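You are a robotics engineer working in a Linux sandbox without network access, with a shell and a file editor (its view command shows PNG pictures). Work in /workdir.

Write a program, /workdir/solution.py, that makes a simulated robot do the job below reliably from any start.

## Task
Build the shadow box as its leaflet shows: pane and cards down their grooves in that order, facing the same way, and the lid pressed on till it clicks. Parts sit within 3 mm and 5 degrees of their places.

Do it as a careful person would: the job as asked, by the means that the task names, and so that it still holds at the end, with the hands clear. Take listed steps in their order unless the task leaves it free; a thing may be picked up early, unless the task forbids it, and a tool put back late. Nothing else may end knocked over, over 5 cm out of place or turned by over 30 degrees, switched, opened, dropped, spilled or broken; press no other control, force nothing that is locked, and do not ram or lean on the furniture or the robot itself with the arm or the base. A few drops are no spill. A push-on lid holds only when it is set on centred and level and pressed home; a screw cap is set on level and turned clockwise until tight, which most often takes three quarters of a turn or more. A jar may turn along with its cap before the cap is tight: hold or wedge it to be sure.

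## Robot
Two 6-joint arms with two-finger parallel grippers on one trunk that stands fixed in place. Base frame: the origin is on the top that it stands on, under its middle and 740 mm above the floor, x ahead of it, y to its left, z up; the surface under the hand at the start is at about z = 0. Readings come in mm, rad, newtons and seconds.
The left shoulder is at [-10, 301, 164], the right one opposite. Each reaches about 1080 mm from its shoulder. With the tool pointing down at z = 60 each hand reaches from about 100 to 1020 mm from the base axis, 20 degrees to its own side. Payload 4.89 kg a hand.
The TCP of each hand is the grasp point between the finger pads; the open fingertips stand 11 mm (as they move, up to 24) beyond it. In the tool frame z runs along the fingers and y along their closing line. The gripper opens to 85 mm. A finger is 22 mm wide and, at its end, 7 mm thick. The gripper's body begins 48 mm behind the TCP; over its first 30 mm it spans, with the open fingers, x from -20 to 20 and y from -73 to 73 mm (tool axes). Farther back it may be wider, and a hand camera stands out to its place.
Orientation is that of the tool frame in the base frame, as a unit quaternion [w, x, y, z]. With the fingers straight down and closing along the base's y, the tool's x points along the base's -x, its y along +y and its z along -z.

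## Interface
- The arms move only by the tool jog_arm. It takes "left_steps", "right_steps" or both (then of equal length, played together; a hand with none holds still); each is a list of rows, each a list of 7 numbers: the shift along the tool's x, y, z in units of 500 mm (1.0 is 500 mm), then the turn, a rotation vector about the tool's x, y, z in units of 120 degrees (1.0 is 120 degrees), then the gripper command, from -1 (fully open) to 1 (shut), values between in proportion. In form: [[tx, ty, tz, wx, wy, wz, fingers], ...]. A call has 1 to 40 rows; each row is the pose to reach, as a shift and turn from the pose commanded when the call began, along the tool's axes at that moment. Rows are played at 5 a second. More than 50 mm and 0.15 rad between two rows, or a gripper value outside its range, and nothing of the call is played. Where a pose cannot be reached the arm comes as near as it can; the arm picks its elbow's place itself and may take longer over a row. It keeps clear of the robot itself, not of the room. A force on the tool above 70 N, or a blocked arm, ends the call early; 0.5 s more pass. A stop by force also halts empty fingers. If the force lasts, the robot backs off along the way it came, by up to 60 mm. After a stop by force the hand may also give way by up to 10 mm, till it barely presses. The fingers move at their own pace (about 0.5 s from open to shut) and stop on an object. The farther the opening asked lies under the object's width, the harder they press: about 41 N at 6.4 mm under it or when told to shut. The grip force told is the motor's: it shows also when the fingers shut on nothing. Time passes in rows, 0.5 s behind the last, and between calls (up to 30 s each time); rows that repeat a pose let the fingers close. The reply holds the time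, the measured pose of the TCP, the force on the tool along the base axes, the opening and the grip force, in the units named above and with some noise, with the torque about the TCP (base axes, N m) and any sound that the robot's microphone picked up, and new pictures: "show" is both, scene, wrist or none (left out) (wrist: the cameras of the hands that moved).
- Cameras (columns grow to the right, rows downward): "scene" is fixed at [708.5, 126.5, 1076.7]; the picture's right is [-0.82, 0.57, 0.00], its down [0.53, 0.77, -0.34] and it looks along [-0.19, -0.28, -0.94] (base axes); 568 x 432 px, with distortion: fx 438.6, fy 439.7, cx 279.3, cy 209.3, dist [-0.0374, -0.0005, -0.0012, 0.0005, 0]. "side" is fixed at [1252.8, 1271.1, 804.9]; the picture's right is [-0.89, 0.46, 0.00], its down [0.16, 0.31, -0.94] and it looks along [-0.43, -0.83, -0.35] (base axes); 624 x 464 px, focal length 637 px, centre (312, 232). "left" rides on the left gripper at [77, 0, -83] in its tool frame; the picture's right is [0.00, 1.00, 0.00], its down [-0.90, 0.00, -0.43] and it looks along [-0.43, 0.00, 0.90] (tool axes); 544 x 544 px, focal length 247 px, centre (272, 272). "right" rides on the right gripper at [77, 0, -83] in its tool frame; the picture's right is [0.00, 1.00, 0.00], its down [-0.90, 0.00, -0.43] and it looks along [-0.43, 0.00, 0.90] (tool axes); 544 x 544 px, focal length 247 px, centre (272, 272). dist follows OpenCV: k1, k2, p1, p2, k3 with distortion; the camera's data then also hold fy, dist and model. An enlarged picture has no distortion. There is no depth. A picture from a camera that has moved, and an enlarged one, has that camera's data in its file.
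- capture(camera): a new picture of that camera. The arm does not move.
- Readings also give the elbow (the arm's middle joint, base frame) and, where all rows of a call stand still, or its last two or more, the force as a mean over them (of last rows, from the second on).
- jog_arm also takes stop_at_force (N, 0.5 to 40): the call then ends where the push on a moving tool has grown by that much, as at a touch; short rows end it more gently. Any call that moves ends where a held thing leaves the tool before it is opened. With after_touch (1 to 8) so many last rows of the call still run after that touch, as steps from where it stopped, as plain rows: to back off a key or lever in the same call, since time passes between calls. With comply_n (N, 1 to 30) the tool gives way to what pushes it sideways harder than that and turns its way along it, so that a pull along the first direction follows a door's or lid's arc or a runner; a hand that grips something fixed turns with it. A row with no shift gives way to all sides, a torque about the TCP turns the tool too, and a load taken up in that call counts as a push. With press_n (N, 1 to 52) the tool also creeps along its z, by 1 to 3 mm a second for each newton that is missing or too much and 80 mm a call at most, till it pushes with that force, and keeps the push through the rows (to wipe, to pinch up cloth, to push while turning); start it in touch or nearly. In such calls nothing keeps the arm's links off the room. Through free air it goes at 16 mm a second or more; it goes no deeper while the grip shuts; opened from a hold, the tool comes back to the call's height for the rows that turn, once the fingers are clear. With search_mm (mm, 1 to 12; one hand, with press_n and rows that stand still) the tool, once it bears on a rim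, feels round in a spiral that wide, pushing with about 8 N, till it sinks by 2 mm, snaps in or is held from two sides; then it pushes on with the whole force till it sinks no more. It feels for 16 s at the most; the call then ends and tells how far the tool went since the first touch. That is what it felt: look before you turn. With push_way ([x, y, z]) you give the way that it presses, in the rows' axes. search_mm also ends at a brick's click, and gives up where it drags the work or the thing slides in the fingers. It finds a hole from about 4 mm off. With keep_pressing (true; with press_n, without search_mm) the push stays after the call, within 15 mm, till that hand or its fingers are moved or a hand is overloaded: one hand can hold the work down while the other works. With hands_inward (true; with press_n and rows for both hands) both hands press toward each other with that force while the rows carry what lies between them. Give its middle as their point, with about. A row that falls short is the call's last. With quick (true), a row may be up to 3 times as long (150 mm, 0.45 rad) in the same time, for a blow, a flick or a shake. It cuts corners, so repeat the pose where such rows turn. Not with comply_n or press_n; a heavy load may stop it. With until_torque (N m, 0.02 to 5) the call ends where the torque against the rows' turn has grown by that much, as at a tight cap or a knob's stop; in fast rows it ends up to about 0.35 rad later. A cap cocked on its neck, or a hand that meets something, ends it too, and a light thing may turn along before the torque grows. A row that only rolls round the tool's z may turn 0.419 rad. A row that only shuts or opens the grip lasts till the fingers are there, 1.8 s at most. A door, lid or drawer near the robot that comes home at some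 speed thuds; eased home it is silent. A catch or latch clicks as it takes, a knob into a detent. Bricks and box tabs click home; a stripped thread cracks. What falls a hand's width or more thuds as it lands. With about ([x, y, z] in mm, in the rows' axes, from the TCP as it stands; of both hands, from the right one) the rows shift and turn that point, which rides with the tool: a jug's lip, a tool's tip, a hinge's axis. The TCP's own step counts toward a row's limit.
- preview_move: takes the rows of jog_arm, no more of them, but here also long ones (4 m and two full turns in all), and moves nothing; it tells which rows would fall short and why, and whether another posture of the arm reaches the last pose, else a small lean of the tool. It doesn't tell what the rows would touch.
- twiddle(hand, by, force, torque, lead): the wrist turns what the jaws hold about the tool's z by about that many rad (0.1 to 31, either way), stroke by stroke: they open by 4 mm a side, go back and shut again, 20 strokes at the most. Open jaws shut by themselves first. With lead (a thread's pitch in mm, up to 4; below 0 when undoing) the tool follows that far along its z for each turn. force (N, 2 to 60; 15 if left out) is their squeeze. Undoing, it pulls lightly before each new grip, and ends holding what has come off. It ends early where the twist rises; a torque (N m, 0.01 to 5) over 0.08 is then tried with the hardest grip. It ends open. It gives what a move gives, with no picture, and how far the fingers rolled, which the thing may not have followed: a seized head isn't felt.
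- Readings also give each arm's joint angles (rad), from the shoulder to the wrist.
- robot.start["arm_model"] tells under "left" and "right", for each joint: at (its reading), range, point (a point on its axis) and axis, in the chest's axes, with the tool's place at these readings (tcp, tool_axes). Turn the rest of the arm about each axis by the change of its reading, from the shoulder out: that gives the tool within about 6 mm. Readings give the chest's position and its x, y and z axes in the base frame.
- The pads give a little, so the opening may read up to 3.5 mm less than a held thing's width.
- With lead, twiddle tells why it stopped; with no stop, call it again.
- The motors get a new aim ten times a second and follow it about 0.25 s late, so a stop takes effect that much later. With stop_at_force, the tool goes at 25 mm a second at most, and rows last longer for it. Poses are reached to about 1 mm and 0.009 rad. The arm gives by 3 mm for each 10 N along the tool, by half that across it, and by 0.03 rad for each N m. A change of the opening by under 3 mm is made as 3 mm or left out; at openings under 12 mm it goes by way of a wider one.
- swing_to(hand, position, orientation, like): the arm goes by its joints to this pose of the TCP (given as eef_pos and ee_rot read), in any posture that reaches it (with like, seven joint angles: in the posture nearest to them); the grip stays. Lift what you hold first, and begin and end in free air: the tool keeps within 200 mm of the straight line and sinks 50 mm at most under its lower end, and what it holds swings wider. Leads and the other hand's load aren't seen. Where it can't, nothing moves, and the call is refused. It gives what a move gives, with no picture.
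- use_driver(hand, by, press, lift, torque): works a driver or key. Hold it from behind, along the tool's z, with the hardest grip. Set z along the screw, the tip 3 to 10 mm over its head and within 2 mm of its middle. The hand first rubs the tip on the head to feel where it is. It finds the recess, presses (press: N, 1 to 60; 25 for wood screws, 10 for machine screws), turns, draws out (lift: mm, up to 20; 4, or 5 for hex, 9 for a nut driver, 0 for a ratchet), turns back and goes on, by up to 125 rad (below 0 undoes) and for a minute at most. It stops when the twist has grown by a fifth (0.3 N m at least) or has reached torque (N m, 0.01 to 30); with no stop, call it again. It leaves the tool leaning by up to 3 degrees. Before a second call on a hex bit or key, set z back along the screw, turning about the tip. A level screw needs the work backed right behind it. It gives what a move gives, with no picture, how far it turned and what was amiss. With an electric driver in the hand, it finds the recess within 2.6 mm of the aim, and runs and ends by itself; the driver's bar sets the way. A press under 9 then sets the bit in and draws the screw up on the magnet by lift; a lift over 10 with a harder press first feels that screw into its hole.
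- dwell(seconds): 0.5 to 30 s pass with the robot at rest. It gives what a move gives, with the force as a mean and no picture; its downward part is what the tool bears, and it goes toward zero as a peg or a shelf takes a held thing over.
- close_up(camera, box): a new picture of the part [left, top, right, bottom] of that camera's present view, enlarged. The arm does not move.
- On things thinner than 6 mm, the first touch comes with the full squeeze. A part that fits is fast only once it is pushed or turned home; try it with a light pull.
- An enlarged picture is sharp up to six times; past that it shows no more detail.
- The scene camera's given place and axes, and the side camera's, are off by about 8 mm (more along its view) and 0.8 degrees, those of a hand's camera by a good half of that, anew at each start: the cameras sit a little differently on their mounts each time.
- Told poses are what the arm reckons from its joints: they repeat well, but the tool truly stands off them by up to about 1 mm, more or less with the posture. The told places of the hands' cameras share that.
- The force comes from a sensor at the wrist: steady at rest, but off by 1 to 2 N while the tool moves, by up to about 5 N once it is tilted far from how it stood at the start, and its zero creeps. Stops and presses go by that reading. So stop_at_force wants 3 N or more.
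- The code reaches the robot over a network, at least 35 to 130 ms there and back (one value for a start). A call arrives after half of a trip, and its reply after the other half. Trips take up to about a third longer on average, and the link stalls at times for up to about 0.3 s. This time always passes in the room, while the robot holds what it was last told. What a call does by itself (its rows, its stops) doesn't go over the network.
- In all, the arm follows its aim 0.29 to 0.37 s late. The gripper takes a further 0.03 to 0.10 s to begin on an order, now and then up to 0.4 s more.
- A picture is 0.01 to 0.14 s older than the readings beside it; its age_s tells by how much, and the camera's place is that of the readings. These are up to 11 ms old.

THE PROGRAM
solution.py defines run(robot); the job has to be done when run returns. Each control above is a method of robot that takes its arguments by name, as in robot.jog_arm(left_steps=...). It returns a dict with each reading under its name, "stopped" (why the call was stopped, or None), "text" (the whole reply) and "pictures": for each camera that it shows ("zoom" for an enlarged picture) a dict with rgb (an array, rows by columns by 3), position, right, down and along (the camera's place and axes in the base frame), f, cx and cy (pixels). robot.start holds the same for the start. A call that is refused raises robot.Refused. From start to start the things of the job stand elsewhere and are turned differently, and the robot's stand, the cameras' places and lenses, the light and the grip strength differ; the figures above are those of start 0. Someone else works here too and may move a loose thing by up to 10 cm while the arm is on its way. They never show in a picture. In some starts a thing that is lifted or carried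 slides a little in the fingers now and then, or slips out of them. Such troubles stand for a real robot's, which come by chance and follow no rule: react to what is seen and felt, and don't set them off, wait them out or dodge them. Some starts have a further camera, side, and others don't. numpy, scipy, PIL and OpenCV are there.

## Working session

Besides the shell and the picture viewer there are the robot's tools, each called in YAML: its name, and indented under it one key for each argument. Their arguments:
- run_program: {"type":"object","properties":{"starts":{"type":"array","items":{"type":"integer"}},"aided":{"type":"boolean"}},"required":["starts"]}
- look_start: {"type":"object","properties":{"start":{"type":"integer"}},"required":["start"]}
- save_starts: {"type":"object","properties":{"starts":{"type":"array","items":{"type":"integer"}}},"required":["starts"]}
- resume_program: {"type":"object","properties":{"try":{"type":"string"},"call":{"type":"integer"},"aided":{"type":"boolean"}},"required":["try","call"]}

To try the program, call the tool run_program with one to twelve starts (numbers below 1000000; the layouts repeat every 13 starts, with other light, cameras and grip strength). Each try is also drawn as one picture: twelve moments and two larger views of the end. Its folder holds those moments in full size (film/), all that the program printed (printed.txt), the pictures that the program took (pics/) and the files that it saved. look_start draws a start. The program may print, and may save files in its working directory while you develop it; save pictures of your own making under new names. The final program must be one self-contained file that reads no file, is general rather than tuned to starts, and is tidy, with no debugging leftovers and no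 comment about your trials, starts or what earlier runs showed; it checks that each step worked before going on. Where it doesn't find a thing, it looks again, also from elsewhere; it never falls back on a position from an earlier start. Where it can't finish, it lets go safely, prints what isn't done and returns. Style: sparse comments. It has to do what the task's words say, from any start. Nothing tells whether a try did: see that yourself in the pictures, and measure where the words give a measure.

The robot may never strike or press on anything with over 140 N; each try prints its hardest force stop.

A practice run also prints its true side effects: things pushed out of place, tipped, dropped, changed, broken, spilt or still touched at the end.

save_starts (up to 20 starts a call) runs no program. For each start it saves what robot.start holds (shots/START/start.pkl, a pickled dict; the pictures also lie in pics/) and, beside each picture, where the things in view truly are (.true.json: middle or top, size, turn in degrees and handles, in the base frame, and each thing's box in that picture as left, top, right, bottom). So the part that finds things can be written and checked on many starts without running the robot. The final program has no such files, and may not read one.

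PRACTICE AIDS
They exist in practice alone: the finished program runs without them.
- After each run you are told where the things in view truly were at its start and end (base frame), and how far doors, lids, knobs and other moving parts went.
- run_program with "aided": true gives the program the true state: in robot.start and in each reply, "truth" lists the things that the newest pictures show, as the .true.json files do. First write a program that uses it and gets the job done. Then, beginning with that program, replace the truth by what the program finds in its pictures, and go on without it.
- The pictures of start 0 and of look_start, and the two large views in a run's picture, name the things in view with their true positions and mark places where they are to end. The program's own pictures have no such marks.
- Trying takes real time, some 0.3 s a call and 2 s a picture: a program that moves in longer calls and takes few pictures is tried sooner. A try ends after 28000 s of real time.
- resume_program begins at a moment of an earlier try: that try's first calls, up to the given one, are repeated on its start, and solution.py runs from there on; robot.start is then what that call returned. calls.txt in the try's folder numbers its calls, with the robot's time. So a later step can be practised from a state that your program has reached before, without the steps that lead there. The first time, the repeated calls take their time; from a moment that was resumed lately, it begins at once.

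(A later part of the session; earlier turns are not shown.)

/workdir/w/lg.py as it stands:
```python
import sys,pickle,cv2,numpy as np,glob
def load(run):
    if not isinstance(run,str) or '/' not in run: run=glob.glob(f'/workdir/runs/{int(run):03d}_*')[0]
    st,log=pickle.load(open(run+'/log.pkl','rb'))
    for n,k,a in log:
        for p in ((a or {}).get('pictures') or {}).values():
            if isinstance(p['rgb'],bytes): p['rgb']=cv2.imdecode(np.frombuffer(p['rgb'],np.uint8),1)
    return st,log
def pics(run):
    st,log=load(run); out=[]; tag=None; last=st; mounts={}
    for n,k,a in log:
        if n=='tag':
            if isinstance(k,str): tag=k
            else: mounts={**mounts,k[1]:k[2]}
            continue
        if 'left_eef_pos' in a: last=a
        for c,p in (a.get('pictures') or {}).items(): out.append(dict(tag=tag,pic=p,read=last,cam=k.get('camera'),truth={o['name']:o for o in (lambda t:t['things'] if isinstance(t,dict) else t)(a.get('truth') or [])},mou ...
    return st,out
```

```bash
cd /workdir && cat src/a_base.py src/b_fit.py
```

```text
"""Builds the shadow box: six cards and the pane down their grooves, then the lid.

Lengths are in mm in the base frame. A thing's own axes are x through its face
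(towards the viewer), y along it and z up.
"""
from itertools import product

import cv2
import numpy as np
from scipy.ndimage import gaussian_filter1d, map_coordinates
from scipy.optimize import least_squares, minimize
from scipy.spatial.transform import Rotation

# The leaflet's steps, from the back wall to the window.
ORDER = ("yellow", "pink", "teal", "blue", "purple", "black", "pane")
# Hue, its tolerance and the least saturation.
HUES = dict(wood=(35, 16, 0.25), yellow=(49, 19, 0.45), pink=(345, 25, 0.17), teal=(165, 28, 0.2),
            blue=(222, 22, 0.25), purple=(282, 30, 0.2))
GROOVE_PITCH = 9.0
RIM = np.array([[-36, -80, 0], [-36, 80, 0], [36, 80, 0], [36, -80, 0]], float)
RIM_Z = 130.0
BOARD_Z = 9.0
SEAT_DEPTH = 107.0
CARD_W, CARD_H, CARD_T = 140.0, 100.0, 2.0
LID_H, LID_T, KNOB_H, KNOB_D = 12.0, 6.0, 20.0, 22.0
SHEET_W, SHEET_H = 420, 297
# The leaflet's drawings: left, top, right, bottom and shade.
SHEET_BLOCKS = [(8, 5, 192, 24, 0.6), (18, 53, 84, 110, 0.1), (28, 234, 78, 284, 0.6),
                (140, 215, 218, 286, 0.1), (266, 220, 400, 288, 0.1)]
SHEET_BLOCKS += [(22 + 101 * (k % 4), 54 + 88 * (k // 4), 86 + 101 * (k % 4), 112 + 88 * (k // 4), 0.45)
                 for k in range(1, 8)]

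DIRECTIONS = 12
TIP = 24.0
UP = np.array([0.0, 0.0, 1.0])
POINTING_DOWN = np.diag([-1.0, 1.0, -1.0])


class Trouble(Exception):
    pass


def turn(axis, degrees):
    return Rotation.from_euler(axis, degrees, degrees=True).as_matrix()


def wrap(degrees, period=360.0):
    return (degrees + period / 2) % period - period / 2


def attitude(yaw, lean=0.0):
    """Tool pointing down; at yaw 0 the camera is on the -x side, and lean raises that side."""
    return turn("z", yaw) @ POINTING_DOWN @ turn("y", lean)


class Pose:
    def __init__(self, p, R):
        self.p, self.R = np.array(p, float), R

    @classmethod
    def flat(cls, x, y, z, yaw):
        return cls([x, y, z], turn("z", yaw))

    @property
    def yaw(self):
        return np.degrees(np.arctan2(self.R[1, 0], self.R[0, 0]))

    def __call__(self, points):
        return np.asarray(points, float) @ self.R.T + self.p

    def __matmul__(self, other):
        return Pose(self(other.p), self.R @ other.R)

    def inverse(self):
        return Pose(-self.R.T @ self.p, self.R.T)

    def shifted(self, shift):
        return Pose(self.p + shift, self.R)

    def raised(self, height):
        return self.shifted(height * UP)

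    def gap(self, other):
        """Shift and rotation vector that lead to other, in this pose's axes."""
        return self.R.T @ (other.p - self.p), Rotation.from_matrix(self.R.T @ other.R).as_rotvec()

    def toward(self, other, share):
        shift, spin = self.gap(other)
        return self @ Pose(share * shift, Rotation.from_rotvec(share * spin).as_matrix())


# ---------------------------------------------------------------- pictures

class View:
    """A picture from a hand's camera, placed by the TCP reading and the camera's mount."""

    def __init__(self, picture, tcp, mount):
        self.rgb = np.asarray(picture["rgb"]).astype(np.float32)
        self.told = np.array([picture[k] for k in ("right", "down", "along")], float)
        self.f, self.centre = picture["f"], np.array([picture["cx"], picture["cy"]], float)
        self.size = np.array(self.rgb.shape[1::-1])
        self.tcp = np.array(tcp, float)
        self.covered = np.zeros(self.rgb.shape[:2], np.uint8)
        self.maps = {}
        self.place(mount)

    def place(self, mount):
        self.eye = self.tcp + self.told.T @ mount[:3]
        self.axes = Rotation.from_rotvec(mount[3:]).as_matrix().T @ self.told
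        return self

    def project(self, points):
        d = (np.asarray(points, float) - self.eye) @ self.axes.T
        return self.centre + self.f * d[..., :2] / np.maximum(d[..., 2:], 1.0)

    def scale(self, points):
        """Pixels per mm there."""
        return self.f / np.maximum((np.asarray(points) - self.eye) @ self.axes[2], 1.0)

    def cover(self, corners):
        """Marks a convex body that blocks the view."""
        hull = cv2.convexHull(np.clip(self.project(corners), -9000, 9000).astype(np.int32))
        cv2.fillConvexPoly(self.covered, hull, 1)

    def pixels(self, uv):
        u, v = np.moveaxis(np.clip(uv, 0, self.size - 1).astype(int), -1, 0)
        return v, u

    def shows(self, uv):
        return ((uv > 3) & (uv < self.size - 3)).all(-1) & (self.covered[self.pixels(uv)] == 0)

    def likeness(self, colour):
        """How much each pixel looks like the colour, judged against the grey board."""
        if colour not in self.maps:
            soft = cv2.GaussianBlur(self.rgb, (0, 0), 1) + 3
            tint = np.log(soft[::4, ::4, [0, 2]] / soft[::4, ::4, [1]])
            grey = soft[::4, ::4][(np.abs(tint).max(2) < 0.24) & (soft[::4, ::4, 1] > 70)]
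            board = np.median(grey, axis=0) if len(grey) > 200 else np.full(3, 170)
            hue, rich, light = cv2.split(cv2.cvtColor((soft / board).astype(np.float32), cv2.COLOR_RGB2HSV))
            if colour in HUES:
                middle, width, least = HUES[colour]
                like = ramp(np.abs(wrap(hue - middle)), width + 4, width - 4) * ramp(rich, least, least + 0.12)
                like *= ramp(light * rich, 0.04, 0.09)
            elif colour == "black":
                like = ramp(light, 0.5, 0.3) * ramp(light * rich, 0.13, 0.07)
            else:
                like = ramp(light, 0.2, 0.35) * ramp(rich, 0.4, 0.25)
            self.maps[colour] = like
        return self.maps[colour]

    def edges(self, slack):
        """For each direction, how clear an edge runs within slack pixels of each pixel."""
        if 0 not in self.maps:
            soft = cv2.GaussianBlur(np.log(self.rgb + 25), (0, 0), 1.1)
            gx, gy = (cv2.Sobel(soft, cv2.CV_32F, *order) / 8 for order in ((1, 0), (0, 1)))
            angles = np.arange(DIRECTIONS) * np.pi / DIRECTIONS
            across = np.array([np.linalg.norm(gy * np.cos(a) - gx * np.sin(a), axis=2) for a in angles], np.float32)
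            along = np.roll(across, DIRECTIONS // 2, 0)
            self.maps[0] = np.maximum(across - 1.5 * along, 0) / (across + 0.03)
        if slack not in self.maps:
            disc = cv2.getStructuringElement(cv2.MORPH_ELLIPSE, (2 * slack + 1,) * 2)
            self.maps[slack] = np.array([cv2.GaussianBlur(cv2.dilate(m, disc), (0, 0), slack / 2)
                                         for m in self.maps[0]])
        return self.maps[slack]


def ramp(value, zero, one):
    return np.clip((value - zero) / (one - zero), 0, 1)


def sample(image, uv):
    at = [uv[..., 1] - 0.5, uv[..., 0] - 0.5]
    if image.ndim == 2:
        return map_coordinates(image, at, order=1, mode="nearest")
    return np.stack([sample(image[..., k], uv) for k in range(image.shape[2])], -1)


def box(low, high):
    return np.array([[x, y, z] for z in (high[2], low[2]) for x in (low[0], high[0]) for y in (low[1], high[1])])


def box_edges(low, high):
    """End, end and the normals of the two faces that meet there."""
    unit, ends = np.eye(3), np.array([low, high], float)
    for axis, i, j in product(range(3), (0, 1), (0, 1)):
        u, v = (axis + 1) % 3, (axis + 2) % 3
        foot = ends[i, u] * unit[u] + ends[j, v] * unit[v]
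        yield (*(foot + ends[:, [axis]] * unit[axis]), (2 * i - 1) * unit[u], (2 * j - 1) * unit[v])


def top_edges(low, high):
    corners = box([*low, 0], [*high, 0])[[0, 1, 3, 2]].astype(float)
    return [(a, b, UP, UP) for a, b in zip(corners, np.roll(corners, 1, 0))]


def outline(corners, count):
    """Points spread along a closed polygon."""
    corners = np.array(corners, float)
    shares = (np.arange(count)[:, None, None] + 0.5) / count
    return (corners + shares * (np.roll(corners, 1, 0) - corners)).reshape(-1, 3)


class Shape:
    """Dots along the edges of a thing, spots that have its colour and spots beside it, in its own axes."""

    def __init__(self, edges, colour, spots, beside=None, leans=(0,)):
        self.colour, self.spots, self.beside, self.leans = colour, spots, beside, leans
        dots = []
        for a, b, *normals in edges:
            length = np.linalg.norm(b - a)
            if length > 10:
                dots += [(a + (k + 0.5) / 20 * (b - a), (b - a) / length, *normals) for k in range(20)]
        self.points, self.tangents, *self.normals = np.array(dots).transpose(1, 0, 2)

    def cast(self, p, R, view, every=1):
        """Pixels, directions and which dots face the camera, at one pose or at many."""
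        p, into_base = np.asarray(p)[..., None, :], np.swapaxes(R, -1, -2)
        points = self.points[::every] @ into_base + p
        uv = view.project(points)
        along = view.project(points + self.tangents[::every] @ into_base) - uv
        eye = (view.eye - p) @ R - self.points[::every]
        facing = np.any([(eye * normal[::every]).sum(-1) > 0 for normal in self.normals], 0)
        return uv, along / (np.linalg.norm(along, axis=-1, keepdims=True) + 1e-9), facing

    def coloured(self, p, R, views):
        def share(spots, least):
            found = seen = 0
            for view in views:
                uv = view.project(spots @ R.T + np.asarray(p)[..., None, :])
                shown = view.shows(uv)
                found = found + (view.likeness(self.colour)[view.pixels(uv)] * shown).sum(-1)
                seen = seen + shown.sum(-1)
            return found / np.maximum(seen, least)

        own = share(self.spots, 0.6 * len(self.spots))
        return own if self.beside is None else own * ramp(own - share(self.beside, 1), 0, 0.3)

    def outlined(self, p, R, views, slack, every=1):
        found = seen = whole = 0
        for view in views:
            uv, along, facing = self.cast(p, R, view, every)
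            way = np.rint(np.arctan2(along[..., 1], along[..., 0]) / np.pi * DIRECTIONS).astype(int) % DIRECTIONS
            shown = facing & view.shows(uv)
            edges = view.edges(int(slack * view.scale(np.reshape(p, (-1, 3)).mean(0)) + 0.5))
            found = found + (edges[(way, *view.pixels(uv))] * shown).sum(-1)
            seen, whole = seen + shown.sum(-1), facing.sum(-1)
        return found / np.maximum(seen, 0.75 * whole)

    def search(self, views, about, spans, step, keep=1):
        """The best poses on a level grid round a pose. spans: x and y in mm, yaw in degrees."""
        steps = (step, step, 0.9 * step)
        x, y, yaws = (size * np.arange(-(span // size), span // size + 1) for span, size in zip(spans, steps))
        places = about.p + np.array([(a, b, 0) for a in x for b in y])
        turns = [turn("z", about.yaw + yaw) @ turn("y", lean) for yaw in yaws for lean in self.leans]
        scores = np.array([self.coloured(places, R, views) for R in turns])
        likely = scores > 0.5 * scores.max()
        for score, tried, R in zip(scores, likely, turns):
            score[~tried] = 0
            if tried.any():
                score[tried] = np.sqrt(score[tried]) * self.outlined(places[tried], R, views, 0.6 * step, 2)
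        best, left = [], scores.max(0)
        for _ in range(keep):
            k = np.argmax(left)
            best.append(Pose(places[k], turns[np.argmax(scores[:, k])]))
            left[(np.abs(places - places[k]) < 2.5 * step).all(1)] = -1
        return best

    def trace(self, pose, view, reach):
        """The dots that show, and the nearest clear edge across each: dot numbers, pixels and normals."""
        uv, along, facing = self.cast(pose.p, pose.R, view)
        dots = np.flatnonzero(facing & view.shows(uv))
        uv, along = uv[dots], along[dots]
        across = along[:, ::-1] * [1, -1]
        reach = np.maximum(reach * view.scale(pose(self.points[dots])), 1.5)[:, None]
        offsets = np.arange(-20, 20.1, 0.5)
        grid = uv[:, None] + offsets[:, None] * across[:, None]
        colours = np.mean([sample(view.rgb, grid + k * along[:, None]) for k in (-3, -1, 1, 3)], 0)
        slope = np.linalg.norm(gaussian_filter1d(colours, 1.6, axis=1, order=1, mode="nearest"), axis=2)
        before, top, after = slope[:, :-2], slope[:, 1:-1], slope[:, 2:]
        contrast = top / (colours[:, 1:-1].mean(2) + 25)
        worth = (top >= before) & (top > after) & (contrast > 0.008) & (np.abs(offsets[1:-1]) < 1.5 * reach)
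        worth = worth * contrast / (contrast + 0.03) * np.exp(-(offsets[1:-1] / reach) ** 2)
        at = np.arange(len(dots)), np.argmax(worth, axis=1)
        nudge = 0.25 * (after - before)[at] / np.maximum((2 * top - before - after)[at], 1e-6)
        good = worth[at] > 0
        return dots[good], (uv + (offsets[1:-1][at[1]] + nudge)[:, None] * across)[good], across[good], len(dots)

    def fit(self, views, place, x0, spread, reaches=(1.5, 0.8, 0.5)):
        """Refines x so that the pose place(x, view) lies on the pictures' edges.

        Returns x and the share of the dots that found an edge.
        """
        def misses(x):
            found = []
            for view, (dots, uv, across, _) in zip(views, marks):
                points = place(x, view)(self.points[dots])
                found.append(((view.project(points) - uv) * across).sum(1) / view.scale(points))
            return np.concatenate(found)

        x, spread = np.array(x0, float), np.array(spread, float)
        for reach in reaches:
            marks = [self.trace(place(x, view), view, reach) for view in views]
            x = least_squares(lambda x: np.r_[misses(x), 0.3 * (x - x0) / spread], x, x_scale=spread, max_nfev=20,
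                              loss=lambda z: forgiving(z, len(spread)), f_scale=reach / 3).x
        return x, np.sum(np.abs(misses(x)) < 0.4) / max(sum(mark[3] for mark in marks), 40)

    def settle(self, views, pose):
        """The pose nearby that fits best, and the share of the outline that does."""
        def place(x, _=None):
            return pose @ Pose(x[:3], Rotation.from_rotvec(np.radians(x[3:])).as_matrix())

        x, share = self.fit(views, place, np.zeros(6), (3, 3, 1.5, 0.01, 0.01 + max(self.leans), 2))
        return place(x), share

    def find(self, views, about, spans, step):
        """The best pose within spans of about, and how sure it is, from 0 to 1."""
        found = []
        for rough in self.search(views, about, spans, step, keep=2):
            if step > 2:
                rough, = self.search(views, rough, (1.6 * step,) * 3, 1.5)
            for start in self.search(views, rough, (2.5, 2.5, 1), 0.5, keep=3):
                pose, share = self.settle(views, start)
                looks = self.coloured(pose.p, pose.R, views) * self.outlined(pose.p, pose.R, views, 0.25)
                found.append((pose, share * np.sqrt(looks)))
        return max(found, key=lambda pair: pair[1])


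def forgiving(z, priors):
    """Cauchy's loss and its derivatives, but for the last residuals, which stay squares."""
    loss = np.array([np.log1p(z), 1 / (1 + z), -1 / (1 + z) ** 2])
    loss[:, -priors:] = z[-priors:], np.ones(priors), np.zeros(priors)
    return loss


def rectangle(x, y):
    return [[-x, -y, 0], [-x, y, 0], [x, y, 0], [x, -y, 0]]


def card_shape(colour):
    edges = list(box_edges([-CARD_T / 2, -CARD_W / 2, -CARD_H], [CARD_T / 2, CARD_W / 2, 0]))
    border = outline([[0, -67, -6], [0, 67, -6], [0, 67, -95], [0, -67, -95]], 8)
    beside = outline([[0, -90, 20], [0, 90, 20], [0, 90, -100], [0, -90, -100]], 4)
    return Shape(edges, colour, border, None if colour == "pane" else beside, leans=(-1.8, 0, 1.8))


FRAME = Shape([edge for edge in box_edges([-36, -80, -80], [36, 80, 0]) if edge[1][2] == 0]
              + top_edges([-31, -71.5], [31, 71.5]), "wood",
              outline(rectangle(33.5, 76), 8), outline(rectangle(52, 100), 5))
CARDS = {colour: card_shape(colour) for colour in ORDER}
LID = Shape([*box_edges([-36, -80, -6], [36, 80, 0]), *top_edges([-26, 12], [26, 64]), *top_edges([-26, -64], [26, -12])],
            "wood", outline(rectangle(31, 72), 8), np.r_[outline(rectangle(48, 92), 4), outline(rectangle(10, 40), 1)[::2]])
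```

```bash
cd /workdir && cat src/b_find.py src/c_hand.py
```

```text
# ---------------------------------------------------------------- finding things

def sheet_at(x, y, yaw):
    """The leaflet's sheet, from the middle of its lower edge."""
    return Pose.flat(x, y, 3, yaw) @ Pose([0, 0, 0], turn("y", -30))


def sheet_pattern():
    """Points on the sheet and how light the print is there."""
    ink = np.ones((SHEET_H, SHEET_W), np.float32)
    for left, top, right, bottom, shade in SHEET_BLOCKS:
        ink[top:bottom, left:right] = shade
    ink = cv2.GaussianBlur(ink, (0, 0), 5)
    v, u = np.mgrid[4:SHEET_H:8, 4:SHEET_W:8].reshape(2, -1)
    return np.c_[0 * u, u - SHEET_W / 2, SHEET_H - v], ink[v, u]


def find_sheet(views):
    points, shades = sheet_pattern()
    images = [cv2.GaussianBlur(v.rgb[..., 2], (0, 0), 2) for v in views]

    def match(x):
        total, seen, placed = 0.0, 0.0, sheet_at(*x)(points)
        for view, image in zip(views, images):
            uv = view.project(placed)
            ok = view.shows(uv)
            if ok.mean() > 0.12:
                total += ok.mean() * correlation(sample(image, uv[ok]), shades[ok])
                seen += ok.mean()
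        return total / (seen + 0.1)

    start = max(((x, y, 0) for x in range(200, 360, 14) for y in range(-260, 260, 14)), key=match)
    best = climb(match, start, (6, 6, 3))
    return sheet_at(*best), match(best)


def correlation(a, b):
    a, b = a - a.mean(), b - b.mean()
    return a @ b / np.sqrt((a @ a) * (b @ b) + 1e-9)


def climb(score, start, steps):
    simplex = np.array(start, float) + np.r_[np.zeros((1, len(steps))), np.diag(steps)]
    return minimize(lambda x: -score(x), simplex[0], method="Nelder-Mead",
                    options=dict(initial_simplex=simplex, xatol=0.1, fatol=1e-3, maxfev=250)).x


def fit_mount(views, frame, mount):
    """The camera's true mount and the frame's pose, from pictures of the rim from several sides."""
    def place(x, view):
        view.place(x[4:])
        return Pose.flat(*x[:4])

    def misses(x):
        found = [(view.project(place(x, view)(RIM)) - uv) / view.scale(frame.p) for view, uv in zip(views, corners)]
        return np.r_[np.ravel(found), 0.3 * (x - x0) / spread]

    x0 = np.r_[frame.p, frame.yaw, mount]
    spread = np.array([20, 20, 3, 10, 5, 5, 5, 0.015, 0.015, 0.015])
    corners = []
    for view in views:
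        rough, _ = FRAME.find([view.place(mount)], frame, (27, 27, 6), 3)
        closer = [FRAME.find([view], rough.raised(dz), (12, 12, 2), 1.5) for dz in range(-12, 13, 4)]
        corners.append(view.project(max(closer, key=lambda pair: pair[1])[0](RIM)))
    x = least_squares(misses, x0, x_scale=spread, loss="soft_l1", f_scale=0.5).x
    x, share = FRAME.fit(views, place, x, spread)
    return x[4:], Pose.flat(*x[:4]), share


# ---------------------------------------------------------------- arms

def heading(pose):
    return np.degrees(np.arctan2(-pose.R[0, 1], pose.R[1, 1]))


def between(a, b, share):
    """A tool pose on the way from a to b; the wrist turns by way of yaw 0, clear of its stops."""
    yaw_a, yaw_b = heading(a), heading(b)
    tilt = Pose(a.p, turn("z", -yaw_a) @ a.R).toward(Pose(b.p, turn("z", -yaw_b) @ b.R), share)
    return Pose(tilt.p, turn("z", yaw_a + share * (yaw_b - yaw_a)) @ tilt.R)


def tipped(point, R):
    """The tool pose with its shut fingertips at a point."""
    return Pose(np.asarray(point, float) - TIP * R[:, 2], R)


class Hand:
    def __init__(self, robot, side):
        self.robot, self.side = robot, side
        self.reply = robot.start
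        self.aperture = float(np.clip(self.read("opening"), 0, 85))
        model = robot.start["arm_model"][side]
        self.shoulder = np.add(model["point"][0], robot.start["chest position"])
        self.mirror = np.array([1.0, -1.0 if side == "left" else 1.0, 1.0])
        picture = robot.start["pictures"][side]
        told = np.array([picture[k] for k in ("right", "down", "along")], float)
        self.told_mount = np.r_[told @ (picture["position"] - self.pose.p), 0, 0, 0]
        self.mount = self.told_mount.copy()
        self.told_in_tool = told @ self.pose.R
        self.aim = self.pose
        self.calibrated = False

    def read(self, name):
        return np.array(self.reply[f"{self.side}_{name}"], float)

    @property
    def pose(self):
        w, x, y, z = self.read("ee_rot")
        return Pose(self.read("eef_pos"), Rotation.from_quat([x, y, z, w]).as_matrix())

    def eye_at(self, eye, R):
        """The tool pose that puts the camera at eye."""
        return Pose(eye - R @ self.told_in_tool.T @ self.mount[:3], R)

    def watching(self, point, R, height):
        """The tool pose with the camera that high above a point, which it sees clear of the fingers."""
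        sight = R @ turn("y", -8.5)[:, 2]
        return self.eye_at(point + sight * height / sight[2], R)

    def play(self, poses, **options):
        fingers = 1 - 2 * self.aperture / 85
        rows = [[float(v) for v in (*shift / 500, *spin / np.radians(120), fingers)]
                for shift, spin in map(self.aim.gap, poses)]
        self.reply = self.robot.jog_arm(**{self.side + "_steps": rows}, show="none", **options)
        # The joints come to rest somewhere near their aim, so the readings correct it only in part.
        stopped, miss = self.reply["stopped"], np.linalg.norm(self.pose.p - poses[-1].p)
        self.aim = self.pose if stopped or miss > 15 else poses[-1].toward(self.pose, 0.3 * (miss < 2))
        return stopped

    def move(self, goal, step=30.0, **options):
        """A straight move that eases in and out. Returns why it stopped, if it did."""
        shift, spin = self.aim.gap(between(self.aim, goal, 0.25))
        rows = 6.4 * max(np.linalg.norm(shift) / step, np.linalg.norm(spin) / 0.14)
        if rows > 37:
            return self.move(between(self.aim, goal, 0.5), step, **options) or self.move(goal, step, **options)
        shares = (1 - np.cos(np.linspace(0, np.pi, int(rows) + 2)[1:])) / 2
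        return self.play([between(self.aim, goal, s) for s in shares] + [goal], **options)

    def creep(self, goal, step, force):
        """Steady small steps that end at a touch. Returns why they stopped, if they did."""
        rows = int(np.clip(np.ceil(np.linalg.norm(goal.p - self.aim.p) / step), 1, 39))
        return self.play([self.aim.toward(goal, k / rows) for k in range(1, rows + 1)] + [goal], stop_at_force=force)

    def go(self, *goals, step=30.0):
        for goal in goals:
            stopped = self.move(goal, step)
            shift, spin = self.pose.gap(goal)
            if stopped or np.linalg.norm(shift) > 8 or np.linalg.norm(spin) > 0.06:
                raise Trouble(f"the {self.side} arm did not get through ({stopped})")

    def settle(self, goal, point=(0, 0, TIP), within=0.45):
        """Goes to the goal till a point that rides with the tool is there, seen from above."""
        self.go(goal)
        for _ in range(6):
            if np.linalg.norm((self.pose(point) - goal(point))[:2]) < within:
                break
            self.play([goal, goal])

    def fingers(self, aperture, rows=4):
        self.aperture = aperture
        self.play([self.aim] * rows)

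    def view(self, picture):
        view, inner = View(picture, self.pose.p, self.mount), float(self.read("opening")) / 2
        tip = TIP - 13 * (inner / 42.5) ** 2
        for side in (np.array([1, 1, 1]), np.array([1, -1, 1])):
            view.cover(self.pose(side * box([-12, inner - 1, -20], [12, inner + 11, tip])))
            view.cover(self.pose(side * box([-18, inner + 2, -60], [18, inner + 26, tip - 36])))
            view.cover(self.pose(side * box([-20, 0, -70], [20, 72, -48])))
        return view

    def look(self, points=None, margin=12):
        """A picture, enlarged round the points if there are any."""
        if points is None:
            return self.view(self.robot.capture(camera=self.side)["pictures"][self.side])
        whole = self.robot.start["pictures"][self.side]
        axes = self.told_in_tool @ self.pose.R.T
        guess = View({**whole, **dict(zip(("right", "down", "along"), axes))}, self.pose.p, self.mount)
        uv = np.clip(guess.project(points).reshape(-1, 2), 0, guess.size)
        side = int(np.clip(np.ptp(uv, axis=0).max() + 2 * margin, guess.size.min() / 6, guess.size.min()))
        corner = np.clip((uv.min(0) + uv.max(0) - side) / 2, 0, guess.size - side).astype(int)
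        part = [int(v) for v in (*corner, *(corner + side))]
        return self.view(self.robot.close_up(camera=self.side, box=part)["pictures"]["zoom"])

    def links(self, pose):
        """The arm at a tool pose as capsules (end, end, radius), and how much reach is to spare."""
        base, z = self.shoulder * self.mirror, pose.R[:, 2] * self.mirror
        wrist = pose.p * self.mirror - 242 * z
        d = wrist - base
        pan = np.arctan2(d[1], d[0]) - np.arcsin(134 / max(np.hypot(d[0], d[1]), 135))
        ahead, inward = turn("z", np.degrees(pan)).T[:2]
        link = np.cross(z, inward)
        knuckle = wrist - 100 * link / np.linalg.norm(link)
        out, up = (knuckle - base) @ ahead, knuckle[2] - base[2]
        span = np.hypot(out, up)
        rise = np.arctan2(up, out) + np.arccos(min((425 ** 2 + span ** 2 - 392 ** 2) / (2 * 425 * span), 1))
        elbow = base + 425 * (np.cos(rise) * ahead + np.sin(rise) * UP)
        capsules = [(base + 38 * inward, base + 178 * inward, 62),
                    (base + 138 * inward, elbow + 138 * inward, 50),
                    (elbow + 20 * inward, elbow + 150 * inward, 60),
                    (elbow, knuckle - 127 * inward, 42),
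                    (wrist, wrist + 180 * z, 50)]
        roll = pan - self.mirror[1] * np.radians(heading(pose))
        spare = min(800 - span, span - 200, 200 * (3.0 - abs(roll)))
        return [(a * self.mirror, b * self.mirror, r) for a, b, r in capsules], spare

    def room(self, path, sheet):
        """The least that is to spare along a path of tool poses, in reach or towards the leaflet."""
        poses = [path[0]] + [between(a, b, s) for a, b in zip(path, path[1:]) for s in (0.25, 0.5, 0.75, 1)]
        along, into_sheet, least = np.linspace(0, 1, 24)[:, None], sheet.inverse(), np.inf
        for pose in poses:
            capsules, spare = self.links(pose)
            least = min(least, spare)
            for a, b, radius in capsules:
                q = into_sheet(a + along * (b - a))
                nearest = np.clip(q, [-4, -SHEET_W / 2, 0], [0, SHEET_W / 2, SHEET_H + 3])
                least = min(least, np.linalg.norm(q - nearest, axis=1).min() - radius)
        return least
```

```bash
cd /workdir && cat src/d_job.py w/harness.py w/dump.py w/dev.py w/show.py
```

```text
# ---------------------------------------------------------------- the job

class Job:
    def __init__(self, robot):
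        self.hands = [Hand(robot, side) for side in ("left", "right")]
        self.views = [hand.view(robot.start["pictures"][hand.side]) for hand in self.hands]
        self.hand = self.sheet = self.frame = None

    def find_leaflet(self):
        self.sheet, sure = find_sheet(self.views)
        if sure < 0.45:
            raise Trouble("the leaflet was not found")

    def use(self, hand):
        """Gives the room over the board to one hand."""
        if hand is not self.hand:
            other, = (h for h in self.hands if h is not hand)
            other.go(Pose([240, -270 * other.mirror[1], 640], attitude(0)), step=48)
            self.hand = hand

    def travel(self, goal):
        """To a pose above everything on the board, clear of the leaflet."""
        hand = self.hand
        high = max(hand.aim.p[2], goal.p[2], 330)
        hub = Pose([420, 0.5 * (hand.aim.p[1] + goal.p[1]), high], attitude(0))
        ways = [goal], [hub, goal]
        hand.go(*max(ways, key=lambda way: min(hand.room([hand.aim, *way], self.sheet), 10)), step=45)

    def survey(self, turn_of):
        """New pictures of the whole board, each turn from another place."""
        middle = self.frame.p[1] if self.frame else 0
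        if self.hand is None:
            self.use(self.hands[int(middle < 0)])
        x, aside, z, lean = LOOKOUTS[turn_of]
        own = -self.hand.mirror[1]
        y = own * max(own * middle + aside, -40)
        self.travel(self.hand.eye_at(np.array([x, y, z]), attitude(0, lean)))
        self.views = [self.hand.look(box([330, middle + dy - 110, BOARD_Z], [620, middle + dy + 110, RIM_Z]))
                      for dy in (-220, 0, 220)]

    def locate(self, shape, z, yaws):
        """Roughly where a thing stands on the board, or None."""
        for turn_of in range(len(LOOKOUTS) + 1):
            if self.views:
                pose, sure = shape.find(self.views, Pose.flat(480, 0, z, 0), (200, 440, yaws), 4)
                if sure > 0.25:
                    return pose
            if turn_of < len(LOOKOUTS):
                self.survey(turn_of)
        return None

    def calibrate(self):
        hand = self.hand
        for _ in range(3):
            if hand.calibrated:
                return
            views = []
            for yaw, lean, height, aside in ((90, 0, 150, 25), (90, 25, 220, 0), (-90, 0, 220, 15), (-90, 25, 170, 0)):
                eye = self.frame.raised(height).p + aside * attitude(yaw)[:, 0]
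                self.travel(hand.eye_at(eye, attitude(yaw, lean)))
                views.append(hand.look(self.frame(RIM), 28))
            mount, frame, sure = fit_mount(views, self.frame, hand.mount)
            if sure > 0.72:
                hand.mount, hand.calibrated, self.frame = mount, True, frame
            else:
                self.views = []
                self.find_frame()
        if not hand.calibrated:
            raise Trouble("the frame could not be measured")

    def find_frame(self):
        frame = self.locate(FRAME, RIM_Z, 45)
        if frame is None:
            raise Trouble("the frame was not found")
        self.frame = frame

    def see_frame(self, R, held=None):
        """Measures the frame from above, with the tool set as R in the frame's axes. Returns the picture."""
        hand = self.hand
        for _ in range(4):
            self.travel(hand.watching(self.frame.p, self.frame.R @ R, 200))
            for points, spans, step in ((self.frame(RIM), (12, 12, 5), 1.5), (None, (130, 130, 45), 4)):
                view = hand.look(points, 16)
                if held is not None:
                    view.cover((hand.pose @ held)(box([-2.5, -73, -CARD_H - 10], [2.5, 73, 0])))
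                frame, sure = FRAME.find([view], self.frame, spans, step)
                if sure > (0.5 if step < 2 else 0.35):
                    moved = np.linalg.norm(frame(RIM) - self.frame(RIM), axis=1).max()
                    self.frame = frame
                    if moved < 6 and step < 2:
                        return view
                    break
            else:
                self.views = []
                self.find_frame()
        raise Trouble("the frame could not be measured")

    def choose(self, holds, path):
        """Takes the hand and the hold that leave most room along the path of a thing."""
        def worth(option):
            hand, (held, cost) = option
            room = hand.room([pose @ held.inverse() for pose in path], self.sheet)
            return min(room, 30) + room / 200 + 2 * (hand is self.hand) - cost

        hand, (held, _) = max(product(self.hands, holds), key=worth)
        self.use(hand)
        self.calibrate()
        return hand, held

    def seat(self, groove):
        """Where a card's top edge is when it is flush with the rim over its groove."""
        return self.frame @ Pose.flat((groove - 3) * GROOVE_PITCH, 0, 0, 0)

    def pick_card(self, groove):
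        """Returns the card's pose in the tool's axes once it is in the fingers, else None."""
        shape = CARDS[ORDER[groove]]
        card = self.locate(shape, BOARD_Z + CARD_H, 8)
        if card is None:
            raise Trouble(f"the {ORDER[groove]} piece was not found")
        card = Pose.flat(*card.p[:2], BOARD_Z + CARD_H, card.yaw)
        holds = [(tipped(aside * attitude(yaw)[:, 0] - 27 * UP, attitude(yaw, lean)).inverse(), cost)
                 for yaw in (90, -90) for lean, aside, cost in ((-10, 0, 0), (-20, 0, 3), (-20, 25, 8))]
        over, seat = np.array([-55, 0, 150]), self.seat(groove)
        hand, held = self.choose(holds, [seat.raised(130), card.shifted(over), card, card.raised(150),
                                         seat.raised(130), seat.raised(30)])
        hand.aperture = 30
        self.travel(card.shifted(over) @ held.inverse())
        view = hand.look(card(box([-8, -80, -CARD_H], [8, 80, 0])))
        card, sure = shape.find([view], card, (18, 18, 5), 1.5)
        if sure < 0.45:
            self.views = []
            return None
        card = Pose.flat(*card([0, 0, -85])[:2], BOARD_Z + CARD_H, card.yaw)
        grasp = card @ held.inverse()
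        hand.go(grasp.raised(38))
        if hand.move(grasp, stop_at_force=5):
            hand.go(grasp.raised(150))
            self.views = []
            return None
        hand.settle(grasp)
        hand.fingers(0)
        return hand.pose.inverse() @ card

    def put_card(self, groove, held):
        hand = self.hand

        def at(height):
            return self.seat(groove).raised(CARD_H + height) @ held.inverse()

        hand.go(hand.aim.raised(152))
        self.see_frame(held.R.T, held)
        hand.go(at(31))
        hand.settle(at(14), held([0, 0, -CARD_H]))
        if hand.creep(at(-14), 1.2, 4):
            raise Trouble("hit the rim")
        lowest = hand.aim(box([-11, 0, TIP], [11, 0, TIP]))[:, 2].min()
        hand.move(hand.aim.raised(self.frame.p[2] + 2 - lowest), stop_at_force=10)
        hand.fingers(14)
        hand.go(hand.aim.raised(40))
        hand.aperture = 30
        self.see_frame(held.R.T)

    def fit_card(self, groove):
        for _ in range(4):
            held = self.pick_card(groove)
            if held is None:
                continue
            try:
                return self.put_card(groove, held)
            except Trouble:
                if self.hand.read("opening") > 0.8:
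                    raise
                self.hand.fingers(30)
                self.hand.go(self.hand.aim.raised(max(0, 260 - self.hand.aim.p[2])))
                self.views = []

    def fit_lid(self):
        self.views = []
        lid = self.locate(LID, BOARD_Z + LID_H, 90)
        holds = [(tipped(2 * UP, attitude(yaw)).inverse(), 0) for yaw in (90, -90)]
        hand, held = self.choose(holds, [self.frame.raised(130), lid.raised(150), lid, lid.raised(160),
                                         self.frame.raised(50), self.frame])
        hand.aperture = 50
        self.travel(lid.raised(150) @ held.inverse())
        for height in (150, 60):
            hand.go(lid.raised(height) @ held.inverse())
            lid, sure = LID.find([hand.look(lid(RIM), 25)], lid, (24, 24, 8), 3)
        lid = Pose.flat(*lid.p[:2], BOARD_Z + LID_H, lid.yaw)
        grasp = lid @ held.inverse()
        hand.go(grasp.raised(28))
        hand.move(grasp, stop_at_force=5)
        hand.settle(grasp)
        hand.fingers(0)
        held = hand.pose.inverse() @ lid
        LID.find([hand.look()], lid, (3, 3, 2), 1.5)

        def at(height):
            return self.frame.raised(LID_T + height) @ held.inverse()

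        hand.go(grasp.raised(160), at(45).shifted([0, 0, 0]))
        view = hand.look()
        LID.find([view], hand.pose @ held, (3, 3, 2), 1.5)
        FRAME.find([view], self.frame, (8, 8, 4), 1.5)
        hand.settle(at(14))
        for z in np.arange(8, -18, -2):
            if hand.move(at(z), stop_at_force=40):
                break
        hand.go(hand.aim.raised(3))
        hand.fingers(50)
        hand.go(hand.aim.raised(120))
        LID.find([hand.look(self.frame(RIM), 20)], self.frame.raised(LID_T), (8, 8, 4), 1.5)


LOOKOUTS = [(210, 0, 480, -20), (380, 120, 480, -5), (300, -100, 420, -15)]


def run(robot):
    job = Job(robot)
    job.find_leaflet()
    job.views = []
    job.find_frame()
    for groove in range(len(ORDER)):
        job.fit_card(groove)
    job.fit_lid()


# ---- practice harness
import pickle as _pk, sys as _sys
np.set_printoptions(precision=1,suppress=True,linewidth=200)
class _Log:
    def __init__(s, robot):
        s._r=robot; s.start=robot.start; s.Refused=robot.Refused; s.log=[]; s.truth={}; s._t(robot.start); s.n=0
    def _t(s,r):
        t=r.get('truth') or []
        for o in (t['things'] if isinstance(t,dict) else t):
            old=s.truth.get(o['name']); s.truth[o['name']]=o
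            if old and any(k in o['name'] for k in('frame','leaflet','board')) and np.linalg.norm(np.subtract(old['centre'],o['centre']))>2.5: print('   [moved]',s.n,o['name'],old['centre'],o['centre'],o['yaw'])
            elif old and abs(old['centre'][2]-o['centre'][2])<2 and o['centre'][2]<65 and np.linalg.norm(np.subtract(old['centre'],o['centre']))>2.5: print('   [moved]',s.n,o['name'],old['centre'],o['centre'],o['yaw'])
    def __getattr__(s,name):
        f=getattr(s._r,name)
        def call(**k):
            r=f(**k); s.n+=1; s._t(r); s.log.append((name,k,r))
            if r.get('stopped'):
                side='left' if 'left_steps' in k else 'right'
                print('   [stop]',s.n,r['stopped'][:75],r.get(side+'_eef_pos'),r.get(side+'_wrist_force'),r.get(side+'_wrist_torque'))
            if r.get('heard'): print('   [heard]',s.n,r['heard'])
            return r
        return call
    def tag(s,t): s.log.append(('tag',t,None))
_R=[None]
def _truth(key):
    return next((o for n,o in _R[0].truth.items() if key in n),None)
def _wrap(cls,name,after=None,before=None):
    f=getattr(cls,name,None)
    if f is None: return
    def g(self,*a,**k):
        if before: before(self,*a,**k)
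        r=f(self,*a,**k)
        if after: after(self,r,*a,**k)
        return r
    setattr(cls,name,g)
_part=['']
def _before_look(h,*a,**k):
    _R[0].tag(('mount',h.side,h.mount.copy())); _R[0].tag(_sys._getframe(2).f_code.co_name.replace('<listcomp>','survey')+' '+_part[0])
_wrap(Hand,'look',before=_before_look)
def _after_find(sh,r,views,about,spans,step,*a,**k):
    who=_sys._getframe(2).f_code.co_name
    if who in('fit_mount','<listcomp>'): return
    pose,sure=r[:2]; key='box frame' if sh is FRAME else 'box lid' if sh is LID else sh.colour; t=_truth(key); extra=''
    if t:
        c=pose([0,0,-60 if sh is FRAME else 4.5 if sh is LID else -50]); extra=f"err {c-t['centre']} {wrap(pose.yaw-t['yaw']+90,180):.1f} tilt {t['tilt']}"
    print(f'  {_R[0].n} {who} {key} {pose.p} {pose.yaw:.1f} sure {sure:.2f} {extra}')
_wrap(Shape,'find',_after_find)
_wrap(Job,'choose',lambda j,r,*a:print('  chose',r[0].side,round(heading(r[1].inverse())),r[1].inverse().p,'room',round(r[0].room([p@r[1].inverse() for p in a[1]],j.sheet))))
def _bf(j,g): _part[0]=ORDER[g]; print('==',ORDER[g],_R[0].n)
def _af(j,r,g):
    t=_truth(ORDER[g]); f=_truth('box frame')
    if t: print('  end',np.subtract(t['centre'],f['centre']),t['yaw'],t['tilt'])
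_wrap(Job,'fit_card',_af,_bf)
def _bl(j): _part[0]='lid'; print('== lid',_R[0].n)
_wrap(Job,'fit_lid',None,_bl)
_fm=fit_mount
def fit_mount(views,frame,mount):
    r=_fm(views,frame,mount); d=r[0]-mount; print('  mount',d[:3],np.degrees(d[3:]),r[1].p,round(r[1].yaw,2),round(r[2],2)); return r
def _creep(h,*a,**k):
    L=_sys._getframe(2).f_locals; t=_truth(_part[0] if _part[0]!='lid' else 'box lid')
    if t and 'held' in L: print('  slide',t['centre']-(h.pose@L['held'])([0,0,-50 if _part[0]!='lid' else 4.5]),'tilt',t['tilt'],'grip',h.read('finger_force'))
_wrap(Hand,'creep',before=_creep)
_run=run
def run(robot):
    r=_R[0]=_Log(robot)
    try: _run(r)
    finally:
        for n,k,a in r.log:
            for p in ((a or {}).get('pictures') or {}).values():
                if not isinstance(p['rgb'],bytes): p['rgb']=cv2.imencode('.png',np.asarray(p['rgb']))[1].tobytes()
        _pk.dump((robot.start,r.log),open('log.pkl','wb'))
import sys; sys.path.insert(0,'w')
from lg import *
st,log=load(sys.argv[1]); a0,a1=int(sys.argv[2]),int(sys.argv[3]); names=sys.argv[4].split(',') if len(sys.argv)>4 else []
c=0
for i,(n,k,a) in enumerate(log):
    if n!='tag': c+=1
    if not a0<=i+1<=a1: continue
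    if n=='tag': print(i+1,'TAG',k if isinstance(k,str) else k[0]); continue
    s=[x[:-6] for x in k if x.endswith('steps')]; s=s[0] if s else None
    out=f'{i+1} c{c} {n} '
    if s: out+=f"{s} {len(k[s+'_steps'])} t={a['time']} {a[s+'_eef_pos']} F{a[s+'_wrist_force']} T{a[s+'_wrist_torque']} o{a[s+'_opening']} g{a[s+'_finger_force']} {(a['stopped'] or '')[:70]} {a.get('heard','')}"
    t=a.get('truth') or []; t=t['things'] if isinstance(t,dict) else t
    for o in t:
        if any(m in o['name'] for m in names): out+=f" | {o['name'][:16]} {o['centre']} y{o['yaw']} t{o['tilt']}"
    print(out)
import sys,time; sys.path.insert(0,'w')
from lg import *
np.set_printoptions(precision=2,suppress=True,linewidth=200)
import glob as _g
for f in ('a_base','b_fit','b_find','c_hand','d_job'): exec(open(f'/workdir/src/{f}.py').read())
def views_of(run,prefix):
    st,P=pics('runs/'+run)
    class R: start=st
    H={s:Hand(R,s) for s in('left','right')}
    for p in P:
        if not (p['tag'] or '').startswith(prefix): continue
        h=H[p['cam']]; h.reply=p['read']; h.mount=p['mounts'].get(p['cam'],h.told_mount)
        v=h.view(p['pic']); v.truth=p['truth']; v.tag=p['tag']; v.hand=h; v.tool=h.pose; v.opening=float(h.read('opening'))
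        yield v
def tru(v,name): return [o for n,o in v.truth.items() if name in n][0]
def draw(v,shape,pose,label='',size=480,im=None):
    if im is None: im=np.ascontiguousarray(v.rgb[...,::-1].astype(np.uint8))
    uv,al,fc=shape.cast(pose.p,pose.R,v)
    for q,s in zip(uv[fc],v.shows(uv)[fc]): cv2.circle(im,tuple(int(c) for c in np.clip((q-0.5)*16,-1e5,1e5)),14,(0,255,0) if s else (0,0,255),-1,cv2.LINE_AA,4)
    cv2.putText(im,label,(4,16),0,0.55,(255,0,255),1)
    return im
def sheet(ims,c=4,size=480,out='w/m.png'):
    ims=[cv2.resize(i,(size,size),interpolation=cv2.INTER_AREA) for i in ims]
    while len(ims)%c: ims.append(np.zeros_like(ims[0]))
    cv2.imwrite(out,np.vstack([np.hstack(ims[i:i+c]) for i in range(0,len(ims),c)]))
import sys; sys.path.insert(0,'w')
from lg import *
# show.py out size cols run:tag[:index] ...
out,size,c=sys.argv[1],int(sys.argv[2]),int(sys.argv[3]); ims=[]; cache={}
for spec in sys.argv[4:]:
    run,tag,*ix=spec.split(':'); run='runs/'+run
    if run not in cache: cache[run]=pics(run)[1]
    sel=[p for p in cache[run] if (p['tag'] or '').startswith(tag)]
    if ix: sel=[sel[int(i)] for i in ix[0].split(',')]
    for p in sel:
        im=cv2.resize(np.ascontiguousarray(np.asarray(p['pic']['rgb'])[...,::-1]),(size,size),interpolation=cv2.INTER_AREA)
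        cv2.putText(im,run[5:]+' '+str(p['tag']),(4,16),0,0.5,(255,0,255),1); ims.append(im)
print(len(ims),p['pic']['rgb'].shape)
while len(ims)%c: ims.append(np.zeros_like(ims[0]))
cv2.imwrite(out,np.vstack([np.hstack(ims[i:i+c]) for i in range(0,len(ims),c)]))
```

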